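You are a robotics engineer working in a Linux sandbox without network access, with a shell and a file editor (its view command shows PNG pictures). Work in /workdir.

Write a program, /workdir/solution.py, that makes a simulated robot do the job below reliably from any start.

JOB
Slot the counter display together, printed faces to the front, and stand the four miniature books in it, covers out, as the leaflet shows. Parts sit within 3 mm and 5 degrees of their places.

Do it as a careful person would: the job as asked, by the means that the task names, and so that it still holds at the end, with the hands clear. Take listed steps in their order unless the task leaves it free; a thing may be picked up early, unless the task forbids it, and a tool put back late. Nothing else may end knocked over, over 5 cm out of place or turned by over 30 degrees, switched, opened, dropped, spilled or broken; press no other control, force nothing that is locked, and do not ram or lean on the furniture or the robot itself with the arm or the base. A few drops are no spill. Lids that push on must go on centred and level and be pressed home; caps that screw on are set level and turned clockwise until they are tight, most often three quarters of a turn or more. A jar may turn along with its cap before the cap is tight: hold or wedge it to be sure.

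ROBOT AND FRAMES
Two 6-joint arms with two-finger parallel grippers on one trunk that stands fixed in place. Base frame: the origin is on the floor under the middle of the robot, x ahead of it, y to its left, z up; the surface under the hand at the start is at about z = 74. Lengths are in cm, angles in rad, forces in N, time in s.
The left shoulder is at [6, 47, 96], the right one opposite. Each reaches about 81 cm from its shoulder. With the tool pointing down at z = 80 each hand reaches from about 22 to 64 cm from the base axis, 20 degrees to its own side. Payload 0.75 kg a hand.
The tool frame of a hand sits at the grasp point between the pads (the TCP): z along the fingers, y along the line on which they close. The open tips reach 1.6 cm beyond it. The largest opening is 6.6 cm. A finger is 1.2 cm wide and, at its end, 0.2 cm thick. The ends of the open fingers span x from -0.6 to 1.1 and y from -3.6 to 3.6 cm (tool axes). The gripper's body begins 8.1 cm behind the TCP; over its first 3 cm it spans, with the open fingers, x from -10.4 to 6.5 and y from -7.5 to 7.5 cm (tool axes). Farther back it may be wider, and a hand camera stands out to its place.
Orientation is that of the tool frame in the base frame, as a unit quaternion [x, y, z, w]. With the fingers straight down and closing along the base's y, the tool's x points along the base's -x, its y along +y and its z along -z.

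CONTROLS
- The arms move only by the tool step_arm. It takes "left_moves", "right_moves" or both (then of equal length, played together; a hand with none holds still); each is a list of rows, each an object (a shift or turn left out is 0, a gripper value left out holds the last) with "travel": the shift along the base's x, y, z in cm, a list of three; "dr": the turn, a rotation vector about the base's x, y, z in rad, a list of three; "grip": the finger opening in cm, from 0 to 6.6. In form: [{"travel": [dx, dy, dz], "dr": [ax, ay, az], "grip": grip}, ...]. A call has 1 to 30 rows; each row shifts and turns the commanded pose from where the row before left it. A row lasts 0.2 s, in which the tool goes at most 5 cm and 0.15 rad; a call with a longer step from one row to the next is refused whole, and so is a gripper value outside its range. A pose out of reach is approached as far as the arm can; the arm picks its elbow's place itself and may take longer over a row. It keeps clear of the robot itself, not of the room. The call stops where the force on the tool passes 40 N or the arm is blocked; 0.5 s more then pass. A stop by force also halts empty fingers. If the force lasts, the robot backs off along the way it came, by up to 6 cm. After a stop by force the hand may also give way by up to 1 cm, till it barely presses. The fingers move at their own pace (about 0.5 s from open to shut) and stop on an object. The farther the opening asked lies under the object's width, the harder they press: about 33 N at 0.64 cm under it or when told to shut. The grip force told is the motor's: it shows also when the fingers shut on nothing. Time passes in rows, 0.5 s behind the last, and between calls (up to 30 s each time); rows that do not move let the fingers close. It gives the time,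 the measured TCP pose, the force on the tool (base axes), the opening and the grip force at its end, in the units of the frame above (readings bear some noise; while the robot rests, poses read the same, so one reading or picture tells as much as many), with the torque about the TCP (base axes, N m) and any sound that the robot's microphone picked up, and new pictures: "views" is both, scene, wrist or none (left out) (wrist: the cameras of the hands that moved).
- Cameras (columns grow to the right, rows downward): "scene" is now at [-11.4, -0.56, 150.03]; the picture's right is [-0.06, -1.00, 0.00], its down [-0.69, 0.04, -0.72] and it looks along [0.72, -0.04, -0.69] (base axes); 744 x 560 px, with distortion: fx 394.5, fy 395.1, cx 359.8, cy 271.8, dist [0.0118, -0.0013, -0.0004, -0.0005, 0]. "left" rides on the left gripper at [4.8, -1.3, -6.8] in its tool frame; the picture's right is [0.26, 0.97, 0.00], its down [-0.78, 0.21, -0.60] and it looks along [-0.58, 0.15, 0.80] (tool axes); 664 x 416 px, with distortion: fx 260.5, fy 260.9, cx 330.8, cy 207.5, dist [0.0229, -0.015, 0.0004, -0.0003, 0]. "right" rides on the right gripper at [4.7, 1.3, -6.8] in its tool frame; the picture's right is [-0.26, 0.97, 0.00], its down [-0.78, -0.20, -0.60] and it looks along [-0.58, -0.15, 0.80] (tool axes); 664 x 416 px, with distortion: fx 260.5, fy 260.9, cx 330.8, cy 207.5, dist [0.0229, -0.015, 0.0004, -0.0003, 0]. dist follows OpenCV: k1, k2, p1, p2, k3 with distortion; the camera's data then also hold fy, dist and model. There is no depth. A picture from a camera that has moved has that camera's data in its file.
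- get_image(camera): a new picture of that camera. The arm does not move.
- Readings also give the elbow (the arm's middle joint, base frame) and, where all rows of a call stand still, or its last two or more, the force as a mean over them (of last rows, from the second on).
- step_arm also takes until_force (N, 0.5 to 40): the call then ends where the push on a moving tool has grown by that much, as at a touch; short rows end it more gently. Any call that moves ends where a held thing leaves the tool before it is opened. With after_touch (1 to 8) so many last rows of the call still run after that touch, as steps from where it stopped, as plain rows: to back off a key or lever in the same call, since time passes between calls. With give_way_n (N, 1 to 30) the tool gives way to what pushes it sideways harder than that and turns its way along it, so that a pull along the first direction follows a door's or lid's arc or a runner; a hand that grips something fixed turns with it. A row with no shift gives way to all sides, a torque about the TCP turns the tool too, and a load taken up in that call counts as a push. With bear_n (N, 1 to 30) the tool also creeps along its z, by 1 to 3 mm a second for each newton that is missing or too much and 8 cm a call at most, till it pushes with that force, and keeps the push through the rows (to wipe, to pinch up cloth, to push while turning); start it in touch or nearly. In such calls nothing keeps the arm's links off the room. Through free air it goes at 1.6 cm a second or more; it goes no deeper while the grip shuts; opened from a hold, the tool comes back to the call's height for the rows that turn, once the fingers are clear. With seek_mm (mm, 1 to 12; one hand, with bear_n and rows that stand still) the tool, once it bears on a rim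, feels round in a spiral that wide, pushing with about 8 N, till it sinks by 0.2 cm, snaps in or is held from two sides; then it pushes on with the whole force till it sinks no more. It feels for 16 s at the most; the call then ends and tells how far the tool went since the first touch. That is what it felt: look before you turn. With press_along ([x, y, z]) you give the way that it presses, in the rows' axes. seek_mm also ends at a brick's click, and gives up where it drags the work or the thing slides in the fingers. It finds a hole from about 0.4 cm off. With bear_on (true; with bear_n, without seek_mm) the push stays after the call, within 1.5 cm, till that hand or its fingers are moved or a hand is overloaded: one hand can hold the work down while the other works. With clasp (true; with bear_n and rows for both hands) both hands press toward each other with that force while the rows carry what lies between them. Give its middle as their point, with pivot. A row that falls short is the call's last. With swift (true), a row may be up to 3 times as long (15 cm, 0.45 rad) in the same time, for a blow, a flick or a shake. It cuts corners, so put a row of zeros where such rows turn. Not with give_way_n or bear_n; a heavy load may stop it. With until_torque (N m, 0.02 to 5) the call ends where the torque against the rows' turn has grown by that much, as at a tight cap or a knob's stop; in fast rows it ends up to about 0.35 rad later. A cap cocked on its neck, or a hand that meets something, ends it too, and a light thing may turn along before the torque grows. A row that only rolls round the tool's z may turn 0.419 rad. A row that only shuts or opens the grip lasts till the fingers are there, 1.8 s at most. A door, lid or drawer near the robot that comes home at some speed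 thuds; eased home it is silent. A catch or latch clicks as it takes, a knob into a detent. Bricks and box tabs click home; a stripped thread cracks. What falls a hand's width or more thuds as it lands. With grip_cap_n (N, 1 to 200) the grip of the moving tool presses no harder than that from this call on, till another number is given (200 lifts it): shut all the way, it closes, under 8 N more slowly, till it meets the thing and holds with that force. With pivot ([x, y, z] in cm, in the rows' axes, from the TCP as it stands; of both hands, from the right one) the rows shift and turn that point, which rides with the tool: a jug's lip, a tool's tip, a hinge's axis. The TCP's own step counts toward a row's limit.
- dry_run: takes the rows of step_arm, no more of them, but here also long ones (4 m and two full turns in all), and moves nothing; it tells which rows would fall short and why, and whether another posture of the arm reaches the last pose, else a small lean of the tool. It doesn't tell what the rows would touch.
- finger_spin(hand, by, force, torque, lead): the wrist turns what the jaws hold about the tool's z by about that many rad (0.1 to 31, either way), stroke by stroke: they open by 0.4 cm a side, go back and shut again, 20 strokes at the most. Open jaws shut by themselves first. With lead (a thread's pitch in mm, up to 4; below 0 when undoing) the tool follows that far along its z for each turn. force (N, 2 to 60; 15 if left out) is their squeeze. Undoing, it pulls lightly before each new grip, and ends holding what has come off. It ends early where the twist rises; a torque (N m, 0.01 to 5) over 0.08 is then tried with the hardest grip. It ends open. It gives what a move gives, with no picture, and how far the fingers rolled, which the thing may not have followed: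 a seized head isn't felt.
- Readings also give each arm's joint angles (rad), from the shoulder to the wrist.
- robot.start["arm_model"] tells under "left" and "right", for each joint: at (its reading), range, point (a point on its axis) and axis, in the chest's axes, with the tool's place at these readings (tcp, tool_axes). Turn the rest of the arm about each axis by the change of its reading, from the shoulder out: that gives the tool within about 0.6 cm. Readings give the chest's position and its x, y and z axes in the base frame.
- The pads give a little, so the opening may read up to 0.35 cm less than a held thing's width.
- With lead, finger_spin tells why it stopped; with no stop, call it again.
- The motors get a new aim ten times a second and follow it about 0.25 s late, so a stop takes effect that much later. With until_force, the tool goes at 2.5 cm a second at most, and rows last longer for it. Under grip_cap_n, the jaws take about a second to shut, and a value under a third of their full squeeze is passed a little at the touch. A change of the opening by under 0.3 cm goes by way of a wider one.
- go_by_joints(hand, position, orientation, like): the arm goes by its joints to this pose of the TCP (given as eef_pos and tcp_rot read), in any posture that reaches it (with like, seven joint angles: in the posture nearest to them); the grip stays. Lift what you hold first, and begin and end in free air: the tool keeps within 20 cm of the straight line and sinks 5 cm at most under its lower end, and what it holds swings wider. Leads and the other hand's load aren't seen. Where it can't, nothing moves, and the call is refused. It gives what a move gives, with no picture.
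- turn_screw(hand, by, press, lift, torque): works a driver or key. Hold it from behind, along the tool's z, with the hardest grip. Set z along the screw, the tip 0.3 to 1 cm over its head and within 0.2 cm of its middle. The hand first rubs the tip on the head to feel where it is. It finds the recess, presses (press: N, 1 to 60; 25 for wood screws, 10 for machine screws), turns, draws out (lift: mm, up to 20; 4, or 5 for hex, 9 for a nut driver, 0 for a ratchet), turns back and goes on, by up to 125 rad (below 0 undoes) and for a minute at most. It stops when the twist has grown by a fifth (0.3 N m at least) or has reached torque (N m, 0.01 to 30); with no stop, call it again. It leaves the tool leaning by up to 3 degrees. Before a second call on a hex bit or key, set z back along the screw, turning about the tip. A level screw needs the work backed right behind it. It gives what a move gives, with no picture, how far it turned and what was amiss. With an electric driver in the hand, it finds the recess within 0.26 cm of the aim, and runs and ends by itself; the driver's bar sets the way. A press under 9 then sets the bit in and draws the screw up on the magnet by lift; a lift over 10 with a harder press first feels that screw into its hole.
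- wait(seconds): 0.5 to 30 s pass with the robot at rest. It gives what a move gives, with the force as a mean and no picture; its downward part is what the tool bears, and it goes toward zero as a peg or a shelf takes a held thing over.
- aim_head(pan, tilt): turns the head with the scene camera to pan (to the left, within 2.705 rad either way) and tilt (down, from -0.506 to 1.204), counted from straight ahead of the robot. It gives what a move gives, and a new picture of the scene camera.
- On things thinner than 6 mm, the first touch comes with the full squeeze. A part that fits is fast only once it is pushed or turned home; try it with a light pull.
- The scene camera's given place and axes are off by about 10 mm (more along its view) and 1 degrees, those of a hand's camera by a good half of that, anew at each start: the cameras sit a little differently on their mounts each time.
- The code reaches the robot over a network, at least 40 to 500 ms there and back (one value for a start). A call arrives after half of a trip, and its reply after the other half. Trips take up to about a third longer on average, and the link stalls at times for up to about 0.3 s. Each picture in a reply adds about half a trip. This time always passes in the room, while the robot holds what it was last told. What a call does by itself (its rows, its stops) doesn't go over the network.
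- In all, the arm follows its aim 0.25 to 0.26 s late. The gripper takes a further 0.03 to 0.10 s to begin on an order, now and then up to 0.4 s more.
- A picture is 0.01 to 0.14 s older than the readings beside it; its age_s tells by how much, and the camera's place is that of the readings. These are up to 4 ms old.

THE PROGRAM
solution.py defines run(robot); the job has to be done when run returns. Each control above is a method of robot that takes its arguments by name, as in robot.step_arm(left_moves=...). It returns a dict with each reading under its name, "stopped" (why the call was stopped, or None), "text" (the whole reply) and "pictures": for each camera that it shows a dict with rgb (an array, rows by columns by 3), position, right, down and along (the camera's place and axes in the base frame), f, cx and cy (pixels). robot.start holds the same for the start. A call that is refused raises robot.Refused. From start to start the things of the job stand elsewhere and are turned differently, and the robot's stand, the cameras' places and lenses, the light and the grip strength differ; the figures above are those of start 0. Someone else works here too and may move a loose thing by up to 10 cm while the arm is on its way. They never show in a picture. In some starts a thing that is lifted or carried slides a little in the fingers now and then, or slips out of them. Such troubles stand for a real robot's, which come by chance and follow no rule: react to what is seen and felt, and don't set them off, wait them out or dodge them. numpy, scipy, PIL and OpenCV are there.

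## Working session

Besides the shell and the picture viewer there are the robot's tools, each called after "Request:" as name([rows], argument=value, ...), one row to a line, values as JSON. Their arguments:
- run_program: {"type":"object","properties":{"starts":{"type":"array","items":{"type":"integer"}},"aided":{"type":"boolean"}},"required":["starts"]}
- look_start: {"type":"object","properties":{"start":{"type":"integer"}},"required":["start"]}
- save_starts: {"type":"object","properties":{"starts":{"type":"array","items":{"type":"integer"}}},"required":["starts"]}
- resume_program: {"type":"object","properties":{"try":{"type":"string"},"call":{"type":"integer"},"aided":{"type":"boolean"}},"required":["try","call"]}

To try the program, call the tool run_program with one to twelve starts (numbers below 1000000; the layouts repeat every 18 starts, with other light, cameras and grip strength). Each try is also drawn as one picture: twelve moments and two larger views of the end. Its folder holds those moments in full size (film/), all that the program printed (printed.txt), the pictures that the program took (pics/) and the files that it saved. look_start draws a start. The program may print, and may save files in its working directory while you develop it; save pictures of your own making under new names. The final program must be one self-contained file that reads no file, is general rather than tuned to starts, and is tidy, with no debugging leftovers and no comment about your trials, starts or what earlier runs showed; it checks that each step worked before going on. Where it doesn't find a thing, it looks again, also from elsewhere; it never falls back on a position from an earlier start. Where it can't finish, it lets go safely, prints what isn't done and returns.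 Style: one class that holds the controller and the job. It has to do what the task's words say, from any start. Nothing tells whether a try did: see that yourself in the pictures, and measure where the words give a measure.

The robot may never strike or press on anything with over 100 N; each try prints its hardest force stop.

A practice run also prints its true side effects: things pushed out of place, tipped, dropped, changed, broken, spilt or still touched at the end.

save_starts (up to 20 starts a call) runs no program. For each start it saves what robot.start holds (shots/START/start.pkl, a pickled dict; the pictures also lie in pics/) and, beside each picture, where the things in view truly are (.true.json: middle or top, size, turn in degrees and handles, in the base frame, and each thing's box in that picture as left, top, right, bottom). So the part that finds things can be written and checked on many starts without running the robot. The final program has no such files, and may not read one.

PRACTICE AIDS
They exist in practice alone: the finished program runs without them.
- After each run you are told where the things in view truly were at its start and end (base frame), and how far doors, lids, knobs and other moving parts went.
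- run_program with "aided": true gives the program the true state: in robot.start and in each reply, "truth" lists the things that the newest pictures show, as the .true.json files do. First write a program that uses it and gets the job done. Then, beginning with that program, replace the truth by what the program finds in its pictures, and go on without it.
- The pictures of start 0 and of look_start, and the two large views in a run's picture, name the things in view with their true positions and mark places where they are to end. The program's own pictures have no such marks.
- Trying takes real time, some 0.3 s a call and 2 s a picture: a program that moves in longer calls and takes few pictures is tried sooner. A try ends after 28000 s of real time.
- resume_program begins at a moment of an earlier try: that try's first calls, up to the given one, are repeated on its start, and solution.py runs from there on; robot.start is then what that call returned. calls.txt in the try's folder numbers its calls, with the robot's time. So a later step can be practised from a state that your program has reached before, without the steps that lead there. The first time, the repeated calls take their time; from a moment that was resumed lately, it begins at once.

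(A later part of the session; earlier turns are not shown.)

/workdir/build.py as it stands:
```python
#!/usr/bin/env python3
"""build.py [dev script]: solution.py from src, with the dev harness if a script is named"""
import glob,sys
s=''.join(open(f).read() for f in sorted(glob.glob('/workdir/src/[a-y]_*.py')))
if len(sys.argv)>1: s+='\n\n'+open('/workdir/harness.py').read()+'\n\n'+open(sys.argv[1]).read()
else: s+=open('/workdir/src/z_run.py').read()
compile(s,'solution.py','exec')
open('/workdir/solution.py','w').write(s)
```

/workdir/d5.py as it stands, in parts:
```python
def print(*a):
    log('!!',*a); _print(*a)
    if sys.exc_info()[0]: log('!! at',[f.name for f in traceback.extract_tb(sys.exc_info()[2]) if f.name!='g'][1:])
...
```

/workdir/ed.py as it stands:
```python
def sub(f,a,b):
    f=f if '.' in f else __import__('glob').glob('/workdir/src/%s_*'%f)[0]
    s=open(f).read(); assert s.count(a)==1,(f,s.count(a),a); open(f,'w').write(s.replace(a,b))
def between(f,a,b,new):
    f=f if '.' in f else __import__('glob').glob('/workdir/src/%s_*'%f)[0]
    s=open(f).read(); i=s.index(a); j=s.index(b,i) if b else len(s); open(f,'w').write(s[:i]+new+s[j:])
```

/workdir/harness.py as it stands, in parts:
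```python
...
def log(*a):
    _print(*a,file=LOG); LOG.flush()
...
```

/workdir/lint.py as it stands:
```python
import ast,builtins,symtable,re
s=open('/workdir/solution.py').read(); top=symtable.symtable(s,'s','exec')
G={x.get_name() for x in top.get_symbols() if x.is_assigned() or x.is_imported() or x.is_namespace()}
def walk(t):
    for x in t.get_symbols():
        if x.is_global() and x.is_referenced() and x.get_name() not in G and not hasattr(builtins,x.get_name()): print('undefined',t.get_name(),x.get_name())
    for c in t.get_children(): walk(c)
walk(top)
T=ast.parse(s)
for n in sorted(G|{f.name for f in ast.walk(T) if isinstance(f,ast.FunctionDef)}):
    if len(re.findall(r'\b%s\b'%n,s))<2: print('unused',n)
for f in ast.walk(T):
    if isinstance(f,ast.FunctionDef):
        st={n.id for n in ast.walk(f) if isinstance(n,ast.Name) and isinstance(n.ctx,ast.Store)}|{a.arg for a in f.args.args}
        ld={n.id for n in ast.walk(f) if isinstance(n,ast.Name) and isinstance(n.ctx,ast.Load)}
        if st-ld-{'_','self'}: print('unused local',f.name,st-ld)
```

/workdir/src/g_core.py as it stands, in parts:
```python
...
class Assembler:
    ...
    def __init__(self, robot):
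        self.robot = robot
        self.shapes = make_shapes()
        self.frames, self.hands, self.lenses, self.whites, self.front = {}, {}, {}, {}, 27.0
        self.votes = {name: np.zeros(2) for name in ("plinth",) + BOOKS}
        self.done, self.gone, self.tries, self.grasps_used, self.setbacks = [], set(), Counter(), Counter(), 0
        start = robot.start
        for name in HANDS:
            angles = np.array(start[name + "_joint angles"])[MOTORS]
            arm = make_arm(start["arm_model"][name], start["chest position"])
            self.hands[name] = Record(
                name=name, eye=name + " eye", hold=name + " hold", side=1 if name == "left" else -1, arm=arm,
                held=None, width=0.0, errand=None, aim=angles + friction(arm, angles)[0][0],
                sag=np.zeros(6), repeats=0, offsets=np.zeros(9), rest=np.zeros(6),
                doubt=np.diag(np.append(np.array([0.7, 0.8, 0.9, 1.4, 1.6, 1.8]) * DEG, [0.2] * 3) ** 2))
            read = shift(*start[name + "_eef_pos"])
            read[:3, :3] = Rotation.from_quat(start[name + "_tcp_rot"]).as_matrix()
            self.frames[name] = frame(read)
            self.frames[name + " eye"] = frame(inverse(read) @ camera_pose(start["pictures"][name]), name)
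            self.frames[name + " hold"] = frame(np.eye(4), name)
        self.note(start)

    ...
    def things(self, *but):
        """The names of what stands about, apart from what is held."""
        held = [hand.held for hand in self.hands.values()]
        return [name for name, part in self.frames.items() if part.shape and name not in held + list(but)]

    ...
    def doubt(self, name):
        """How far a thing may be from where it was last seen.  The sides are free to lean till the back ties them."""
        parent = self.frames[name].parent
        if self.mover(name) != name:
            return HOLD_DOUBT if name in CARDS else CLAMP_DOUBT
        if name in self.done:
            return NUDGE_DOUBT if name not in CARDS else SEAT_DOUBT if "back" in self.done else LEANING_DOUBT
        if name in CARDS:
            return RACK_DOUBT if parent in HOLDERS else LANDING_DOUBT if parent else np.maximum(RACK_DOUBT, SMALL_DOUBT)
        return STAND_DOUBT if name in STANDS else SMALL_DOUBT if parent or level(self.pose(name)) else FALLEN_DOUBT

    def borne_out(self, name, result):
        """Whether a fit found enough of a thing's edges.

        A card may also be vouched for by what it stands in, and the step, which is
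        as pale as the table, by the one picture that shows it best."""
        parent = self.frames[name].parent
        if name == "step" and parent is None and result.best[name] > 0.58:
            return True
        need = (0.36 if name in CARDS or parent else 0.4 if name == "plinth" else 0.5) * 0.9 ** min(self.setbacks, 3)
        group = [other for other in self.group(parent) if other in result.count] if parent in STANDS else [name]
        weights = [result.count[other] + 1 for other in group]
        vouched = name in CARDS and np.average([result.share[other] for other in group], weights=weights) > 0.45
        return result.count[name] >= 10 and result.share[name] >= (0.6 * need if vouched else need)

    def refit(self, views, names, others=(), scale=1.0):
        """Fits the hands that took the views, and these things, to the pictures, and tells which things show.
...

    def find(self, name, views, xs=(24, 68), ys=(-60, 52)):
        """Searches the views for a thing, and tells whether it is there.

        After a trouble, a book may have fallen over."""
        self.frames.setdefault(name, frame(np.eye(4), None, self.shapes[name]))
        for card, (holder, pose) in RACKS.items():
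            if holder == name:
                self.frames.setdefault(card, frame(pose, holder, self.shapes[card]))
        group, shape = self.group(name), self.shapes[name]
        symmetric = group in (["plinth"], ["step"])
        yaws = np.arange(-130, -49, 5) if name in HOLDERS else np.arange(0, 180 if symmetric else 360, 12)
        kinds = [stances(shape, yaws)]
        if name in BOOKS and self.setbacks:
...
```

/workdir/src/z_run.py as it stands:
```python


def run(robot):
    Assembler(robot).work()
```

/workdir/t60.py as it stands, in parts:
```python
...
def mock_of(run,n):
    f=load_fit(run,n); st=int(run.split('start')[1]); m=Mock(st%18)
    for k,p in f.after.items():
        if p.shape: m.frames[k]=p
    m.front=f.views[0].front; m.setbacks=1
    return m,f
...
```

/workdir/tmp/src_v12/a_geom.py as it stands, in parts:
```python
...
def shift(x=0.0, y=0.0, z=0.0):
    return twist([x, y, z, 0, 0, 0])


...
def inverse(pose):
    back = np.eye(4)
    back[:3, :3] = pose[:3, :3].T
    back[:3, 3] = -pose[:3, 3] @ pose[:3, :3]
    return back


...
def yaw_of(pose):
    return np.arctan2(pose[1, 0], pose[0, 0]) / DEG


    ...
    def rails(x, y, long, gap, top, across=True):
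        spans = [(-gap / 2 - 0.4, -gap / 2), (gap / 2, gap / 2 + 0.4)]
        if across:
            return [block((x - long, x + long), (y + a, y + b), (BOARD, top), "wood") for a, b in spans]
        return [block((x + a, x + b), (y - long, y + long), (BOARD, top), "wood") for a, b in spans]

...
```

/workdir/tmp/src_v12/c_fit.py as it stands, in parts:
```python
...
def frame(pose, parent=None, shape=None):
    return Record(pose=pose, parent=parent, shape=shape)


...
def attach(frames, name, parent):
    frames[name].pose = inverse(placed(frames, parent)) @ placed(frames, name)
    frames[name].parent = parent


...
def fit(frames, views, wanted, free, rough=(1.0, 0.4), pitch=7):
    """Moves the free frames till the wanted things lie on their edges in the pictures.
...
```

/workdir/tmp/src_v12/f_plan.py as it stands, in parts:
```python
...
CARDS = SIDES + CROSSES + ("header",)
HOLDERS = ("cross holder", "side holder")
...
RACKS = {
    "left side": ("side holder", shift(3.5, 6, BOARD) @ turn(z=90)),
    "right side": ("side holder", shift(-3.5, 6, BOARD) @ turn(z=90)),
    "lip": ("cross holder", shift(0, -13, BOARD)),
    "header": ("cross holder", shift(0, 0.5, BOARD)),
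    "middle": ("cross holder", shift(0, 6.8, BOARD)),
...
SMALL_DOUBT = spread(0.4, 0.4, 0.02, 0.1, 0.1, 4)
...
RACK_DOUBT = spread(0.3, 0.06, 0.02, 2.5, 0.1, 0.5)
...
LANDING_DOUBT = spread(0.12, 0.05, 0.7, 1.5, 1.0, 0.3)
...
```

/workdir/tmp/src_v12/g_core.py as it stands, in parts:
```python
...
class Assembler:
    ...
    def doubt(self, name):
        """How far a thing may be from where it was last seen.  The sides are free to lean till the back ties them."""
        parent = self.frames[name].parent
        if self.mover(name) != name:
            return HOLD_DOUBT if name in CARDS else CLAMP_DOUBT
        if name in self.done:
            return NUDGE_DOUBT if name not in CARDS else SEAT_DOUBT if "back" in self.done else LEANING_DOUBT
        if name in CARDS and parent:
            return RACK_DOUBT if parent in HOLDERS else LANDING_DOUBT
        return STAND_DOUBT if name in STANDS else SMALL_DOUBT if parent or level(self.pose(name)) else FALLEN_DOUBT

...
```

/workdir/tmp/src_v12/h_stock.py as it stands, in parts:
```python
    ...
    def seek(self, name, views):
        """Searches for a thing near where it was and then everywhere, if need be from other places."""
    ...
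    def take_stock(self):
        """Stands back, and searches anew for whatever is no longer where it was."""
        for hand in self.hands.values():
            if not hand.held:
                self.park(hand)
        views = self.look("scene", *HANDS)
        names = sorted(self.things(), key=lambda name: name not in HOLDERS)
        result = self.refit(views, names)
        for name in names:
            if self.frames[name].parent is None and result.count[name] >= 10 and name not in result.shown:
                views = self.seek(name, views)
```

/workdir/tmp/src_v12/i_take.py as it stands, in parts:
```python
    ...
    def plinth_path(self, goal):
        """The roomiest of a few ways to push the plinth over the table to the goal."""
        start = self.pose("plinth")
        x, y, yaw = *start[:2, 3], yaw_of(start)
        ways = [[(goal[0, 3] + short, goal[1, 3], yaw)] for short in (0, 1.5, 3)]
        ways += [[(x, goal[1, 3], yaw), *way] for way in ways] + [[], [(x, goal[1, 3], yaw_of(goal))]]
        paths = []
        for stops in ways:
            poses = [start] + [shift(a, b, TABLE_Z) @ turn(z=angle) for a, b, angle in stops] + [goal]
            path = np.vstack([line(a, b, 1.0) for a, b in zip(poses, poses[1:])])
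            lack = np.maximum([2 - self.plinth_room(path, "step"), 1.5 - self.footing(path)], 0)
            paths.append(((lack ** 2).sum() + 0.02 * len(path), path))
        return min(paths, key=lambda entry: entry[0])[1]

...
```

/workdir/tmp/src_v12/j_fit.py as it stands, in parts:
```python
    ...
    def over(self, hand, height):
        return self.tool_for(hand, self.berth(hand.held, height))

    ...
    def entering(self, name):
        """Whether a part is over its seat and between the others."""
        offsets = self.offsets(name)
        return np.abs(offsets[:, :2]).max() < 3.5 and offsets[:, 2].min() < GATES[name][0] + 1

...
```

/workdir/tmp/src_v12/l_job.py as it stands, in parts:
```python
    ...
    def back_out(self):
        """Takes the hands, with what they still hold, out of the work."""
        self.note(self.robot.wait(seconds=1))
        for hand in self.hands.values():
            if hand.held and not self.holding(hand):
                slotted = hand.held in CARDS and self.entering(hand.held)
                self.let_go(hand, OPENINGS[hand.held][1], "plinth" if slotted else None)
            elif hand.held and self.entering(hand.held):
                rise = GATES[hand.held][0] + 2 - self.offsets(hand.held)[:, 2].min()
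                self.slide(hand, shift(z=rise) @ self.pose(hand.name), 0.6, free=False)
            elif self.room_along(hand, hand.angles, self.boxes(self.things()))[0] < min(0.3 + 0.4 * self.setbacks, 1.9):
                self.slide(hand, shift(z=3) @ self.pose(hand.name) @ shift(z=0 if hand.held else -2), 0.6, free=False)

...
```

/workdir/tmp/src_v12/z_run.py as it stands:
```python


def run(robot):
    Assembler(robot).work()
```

View /workdir/tmp/a.png

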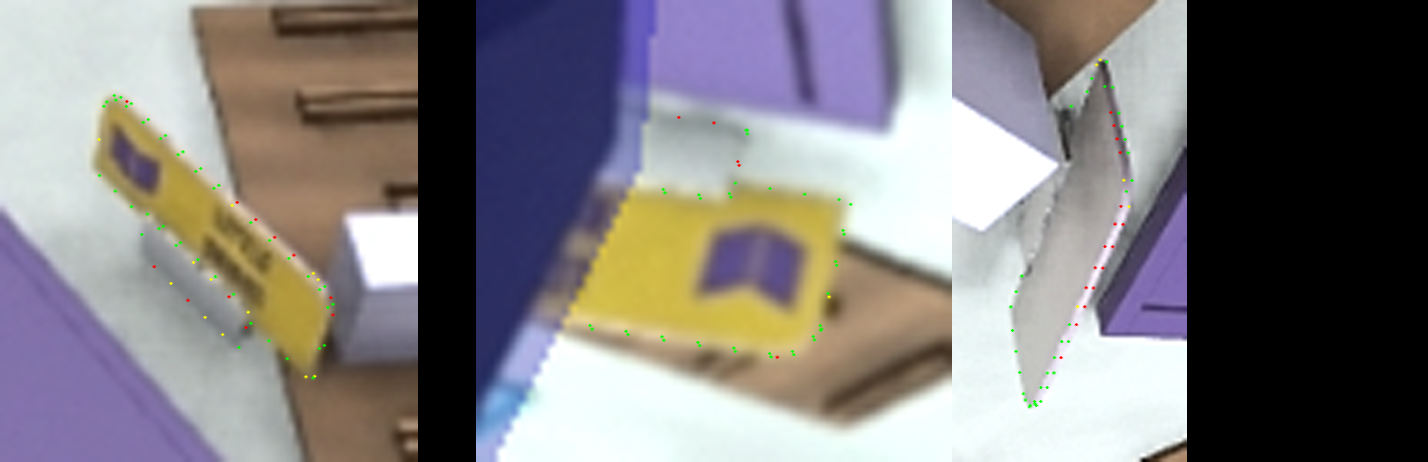

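```bash
cd /workdir; python3 - <<'E'
from ed import *
sub('g','''        if name in CARDS:
            return RACK_DOUBT if parent in HOLDERS else LANDING_DOUBT if parent else np.maximum(RACK_DOUBT, SMALL_DOUBT)
''','''        if name in CARDS and parent:
            return RACK_DOUBT if parent in HOLDERS else LANDING_DOUBT
''')
sub('g','need = (0.36 if name in CARDS or parent else','need = (0.36 if parent else')
sub('g','''    def find(self, name, views,''','''    def find_in_rack(self, name, views):
        """Tells whether a card that has slipped out of the fingers has dropped back between its rails."""
        holder, rack = RACKS[name]
        fits = [(0.3, self.frames[name])]
        for along in range(-4, 5, 2):
            self.frames[name] = frame(rack @ shift(along), holder, self.shapes[name])
            result = fit(self.frames, views, [name], {name: RACK_DOUBT * [3, 1, 1, 1, 1, 1]})
            fits.append((result.share[name] * (result.count[name] >= 25), self.frames[name]))
        self.frames[name] = max(fits, key=lambda entry: entry[0])[1]
        return self.frames[name].parent == holder

    def find(self, name, views,''')
sub('g','''        After a trouble, a book may have fallen over."""
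''','''        After a trouble, a book may have fallen over.  Of the cards, only the header can stand by itself."""
        if name in CARDS and ((racked := self.find_in_rack(name, views)) or name != "header"):
            return racked
''')
sub('g','''        self.done, self.gone, self.tries, self.grasps_used, self.setbacks = [], set(), Counter(), Counter(), 0
''','''        self.done, self.gone, self.dropped = [], set(), set()
        self.tries, self.grasps_used, self.setbacks = Counter(), Counter(), 0
''')
sub('l','''                slotted = hand.held in CARDS and self.entering(hand.held)
''','''                slotted = hand.held in CARDS and self.entering(hand.held)
                self.dropped.add(hand.held)
''')
sub('h','''            if self.frames[name].parent is None and result.count[name] >= 10 and name not in result.shown:
                views = self.seek(name, views)
''','''            missed = name in self.dropped or (result.count[name] >= 10 and name not in result.shown)
            if missed and self.frames[name].parent is None:
                views = self.seek(name, views)
            self.dropped.discard(name)
''')
sub('i','''        x, y, yaw = *start[:2, 3], yaw_of(start)
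''','''        x, yaw = start[0, 3], yaw_of(start)
''')
E
./build.py; python3 lint.py; cat > t69.py <<'E'
"""cards in their racks, or gone"""
from t60 import *
import re
def trial(run,k,n):
    m,f=mock_of(run,k); m.frames.update(f.after); m.learn_offsets=lambda *a:None
    was=m.frames[n].pose; attach(m.frames,n,None)
    h,r=RACKS[n]; dx=np.random.uniform(-4,4); RACKS[n]=h,r@shift(dx)
    ok=m.find_in_rack(n,f.views); RACKS[n]=h,r
    if not ok:
        s=[]
        for a in range(-4,5,2):
            m.frames[n]=frame(r@shift(a),h,SH[n]); s.append(fit(m.frames,f.views,[n],{n:RACK_DOUBT*[3,1,1,1,1,1]}).share[n])
        return '%s NO %.2f'%(n[:4],max(s))
    q=m.refit(f.views,[n],m.things(n))
    return '%s %s%d/%.2f %.1f'%(n[:4],'' if n in q.shown else '!',q.count[n],q.share[n],(inverse(was)@m.frames[n].pose)[0,3])
if sys.argv[1]=='gone':
    for d in sorted(glob.glob('/workdir/runs/034_*')):
        print([trial(os.path.basename(d),int(k),n) for n,k in re.findall(r'LANDED ([a-z ]+) (\d+)',open(d+'/log.txt').read())],flush=True)
else:
    for d in sorted(glob.glob('/workdir/runs/032_*')): print([trial(os.path.basename(d),1,n) for n in CARDS],flush=True)
E
python3 t69.py gone > tmp/o1.txt 2>&1 & python3 t69.py there; wait; cat tmp/o1.txt
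```

```text
unused __init__
unused local finger_scores {'edges'}
['left 127/0.78 0.0', 'righ 145/0.79 -0.0', 'back 155/0.91 0.0', 'midd 134/0.89 0.0', 'lip 97/0.92 0.0', 'head 142/0.82 -0.0']
['left 130/0.75 0.0', 'righ 137/0.81 -0.0', 'back 188/0.90 -0.0', 'midd 140/0.93 -0.0', 'lip 79/0.91 0.0', 'head 159/0.89 -0.0']
['left 140/0.76 0.0', 'righ 161/0.82 0.0', 'back 179/0.92 0.0', 'midd 157/0.87 -0.0', 'lip 87/0.84 -0.0', 'head 137/0.83 -0.0']
['left 136/0.72 0.0', 'righ 167/0.77 0.0', 'back 166/0.90 0.0', 'midd 126/0.91 0.0', 'lip 83/0.91 0.0', 'head 139/0.83 0.0']
['left 128/0.77 0.0', 'righ 151/0.73 0.0', 'back 134/0.77 0.0', 'midd 113/0.86 -0.0', 'lip 83/0.82 0.0', 'head 144/0.80 -0.0']
['left 136/0.79 0.0', 'righ 125/0.84 0.0', 'back 199/0.93 0.0', 'midd 163/0.91 -0.0', 'lip 71/0.98 -0.0', 'head 166/0.83 0.0']
['left 143/0.78 0.0', 'righ 139/0.80 0.0', 'back 165/0.85 0.0', 'midd 151/0.86 -0.0', 'lip 71/0.96 0.0', 'head 156/0.83 0.0']
['left 146/0.77 0.0', 'righ 134/0.73 0.0', 'back 235/0.93 0.0', 'midd 177/0.91 0.0', 'lip 64/0.93 0.0', 'head 141/0.90 -0.0']
['left 149/0.76 0.0', 'righ 141/0.84 0.0', 'back 188/0.90 -0.0', 'midd 161/0.88 -0.0', 'lip 91/0.91 -0.0', 'head 178/0.82 -0.0']
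['left 119/0.81 0.0', 'righ 147/0.85 0.0', 'back 143/0.87 0.0', 'midd 120/0.92 -0.0', 'lip 94/0.86 -0.0', 'head 143/0.88 0.0']
['left 149/0.75 -0.0', 'righ 163/0.82 -0.0', 'back 178/0.88 0.0', 'midd 146/0.90 0.0', 'lip 74/0.91 -0.0', 'head 140/0.82 -0.0']
['left 138/0.80 0.0', 'righ 154/0.80 0.0', 'back 293/0.93 -0.0', 'midd 208/0.84 -0.0', 'lip 33/0.70 0.3', 'head 138/0.88 -0.0']
['righ NO 0.05', 'midd NO 0.11']
['left NO 0.09', 'lip NO 0.09']
['righ NO 0.07', 'head NO 0.08']
['righ NO 0.07', 'midd NO 0.10']
[]
['righ NO 0.04', 'midd NO 0.05']
['left NO 0.22', 'midd NO 0.14']
['righ NO 0.05', 'back NO 0.04']
['left NO 0.17', 'lip NO 0.10']
['left NO 0.13', 'lip NO 0.07']
['righ NO 0.04', 'lip NO 0.04']
[]
```

```bash
cd /workdir && ls && ./build.py && python3 lint.py && wc -l solution.py && awk 'length>120' solution.py | wc -l && diff solution.py tmp/final_v12.py | head -200
```

```text
an1.py
an2.py
an3.py
build.py
chk.py
d1.py
d2.py
d3.py
d4.py
d5.py
d6.py
d7.py
dev.py
e1.py
e2.py
e3.py
e4.py
e5.py
ed.py
explib.py
fingcal.py
fn.sh
geo.py
harness.py
kin.py
lg
lg2
lint.py
m1.py
m2.py
m3.py
mk.sh
mock.py
p1.py
p2.py
p3.py
p4.py
p5.py
pics
rf.py
rf2.py
rp.py
runs
sheet.py
shots
slips.py
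sm
solution.py
src
start0
t1.py
t10.py
t11.py
t12.py
t13.py
t14.py
t15.py
t16.py
t17.py
t18.py
t19.py
t2.py
t20.py
t21.py
t22.py
t23.py
t24.py
t25.py
t26.py
t27.py
t28.py
t29.py
t3.py
t30.py
t31.py
t32.py
t33.py
t34.py
t35.py
t36.py
t37.py
t38.py
t39.py
t4.py
t40.py
t41.py
t42.py
t43.py
t44.py
t45.py
t46.py
t47.py
t48.py
t49.py
t5.py
t50.py
t51.py
t52.py
t53.py
t54.py
t55.py
t56.py
t57.py
t58.py
t59.py
t6.py
t60.py
t61.py
t62.py
t63.py
t64.py
t65.py
t66.py
t67.py
t68.py
t69.py
t7.py
t8.py
t9.py
tmp
wrap1.py
unused __init__
unused local finger_scores {'edges'}
2289 solution.py
0
1086,1087c1086
<         self.done, self.gone, self.dropped = [], set(), set()
<         self.tries, self.grasps_used, self.setbacks = Counter(), Counter(), 0
---
>         self.done, self.gone, self.tries, self.grasps_used, self.setbacks = [], set(), Counter(), Counter(), 0
1395c1394
<         need = (0.36 if parent else 0.4 if name == "plinth" else 0.5) * 0.9 ** min(self.setbacks, 3)
---
>         need = (0.36 if name in CARDS or parent else 0.4 if name == "plinth" else 0.5) * 0.9 ** min(self.setbacks, 3)
1459,1469d1457
<     def find_in_rack(self, name, views):
<         """Tells whether a card that has slipped out of the fingers has dropped back between its rails."""
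<         holder, rack = RACKS[name]
<         fits = [(0.3, self.frames[name])]
<         for along in range(-4, 5, 2):
<             self.frames[name] = frame(rack @ shift(along), holder, self.shapes[name])
<             result = fit(self.frames, views, [name], {name: RACK_DOUBT * [3, 1, 1, 1, 1, 1]})
<             fits.append((result.share[name] * (result.count[name] >= 25), self.frames[name]))
<         self.frames[name] = max(fits, key=lambda entry: entry[0])[1]
<         return self.frames[name].parent == holder
< 
1473,1475c1461
<         After a trouble, a book may have fallen over.  Of the cards, only the header can stand by itself."""
<         if name in CARDS and ((racked := self.find_in_rack(name, views)) or name != "header"):
<             return racked
---
>         After a trouble, a book may have fallen over."""
1481c1467
<         symmetric = group in (["plinth"], ["step"])
---
>         symmetric = len(group) == 1 and name not in BOOKS
1673,1674c1659
<             missed = name in self.dropped or (result.count[name] >= 10 and name not in result.shown)
<             if missed and self.frames[name].parent is None:
---
>             if self.frames[name].parent is None and result.count[name] >= 10 and name not in result.shown:
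1676d1660
<             self.dropped.discard(name)
1849c1833
<         x, yaw = start[0, 3], yaw_of(start)
---
>         x, y, yaw = *start[:2, 3], yaw_of(start)
2247d2230
<                 self.dropped.add(hand.held)
```

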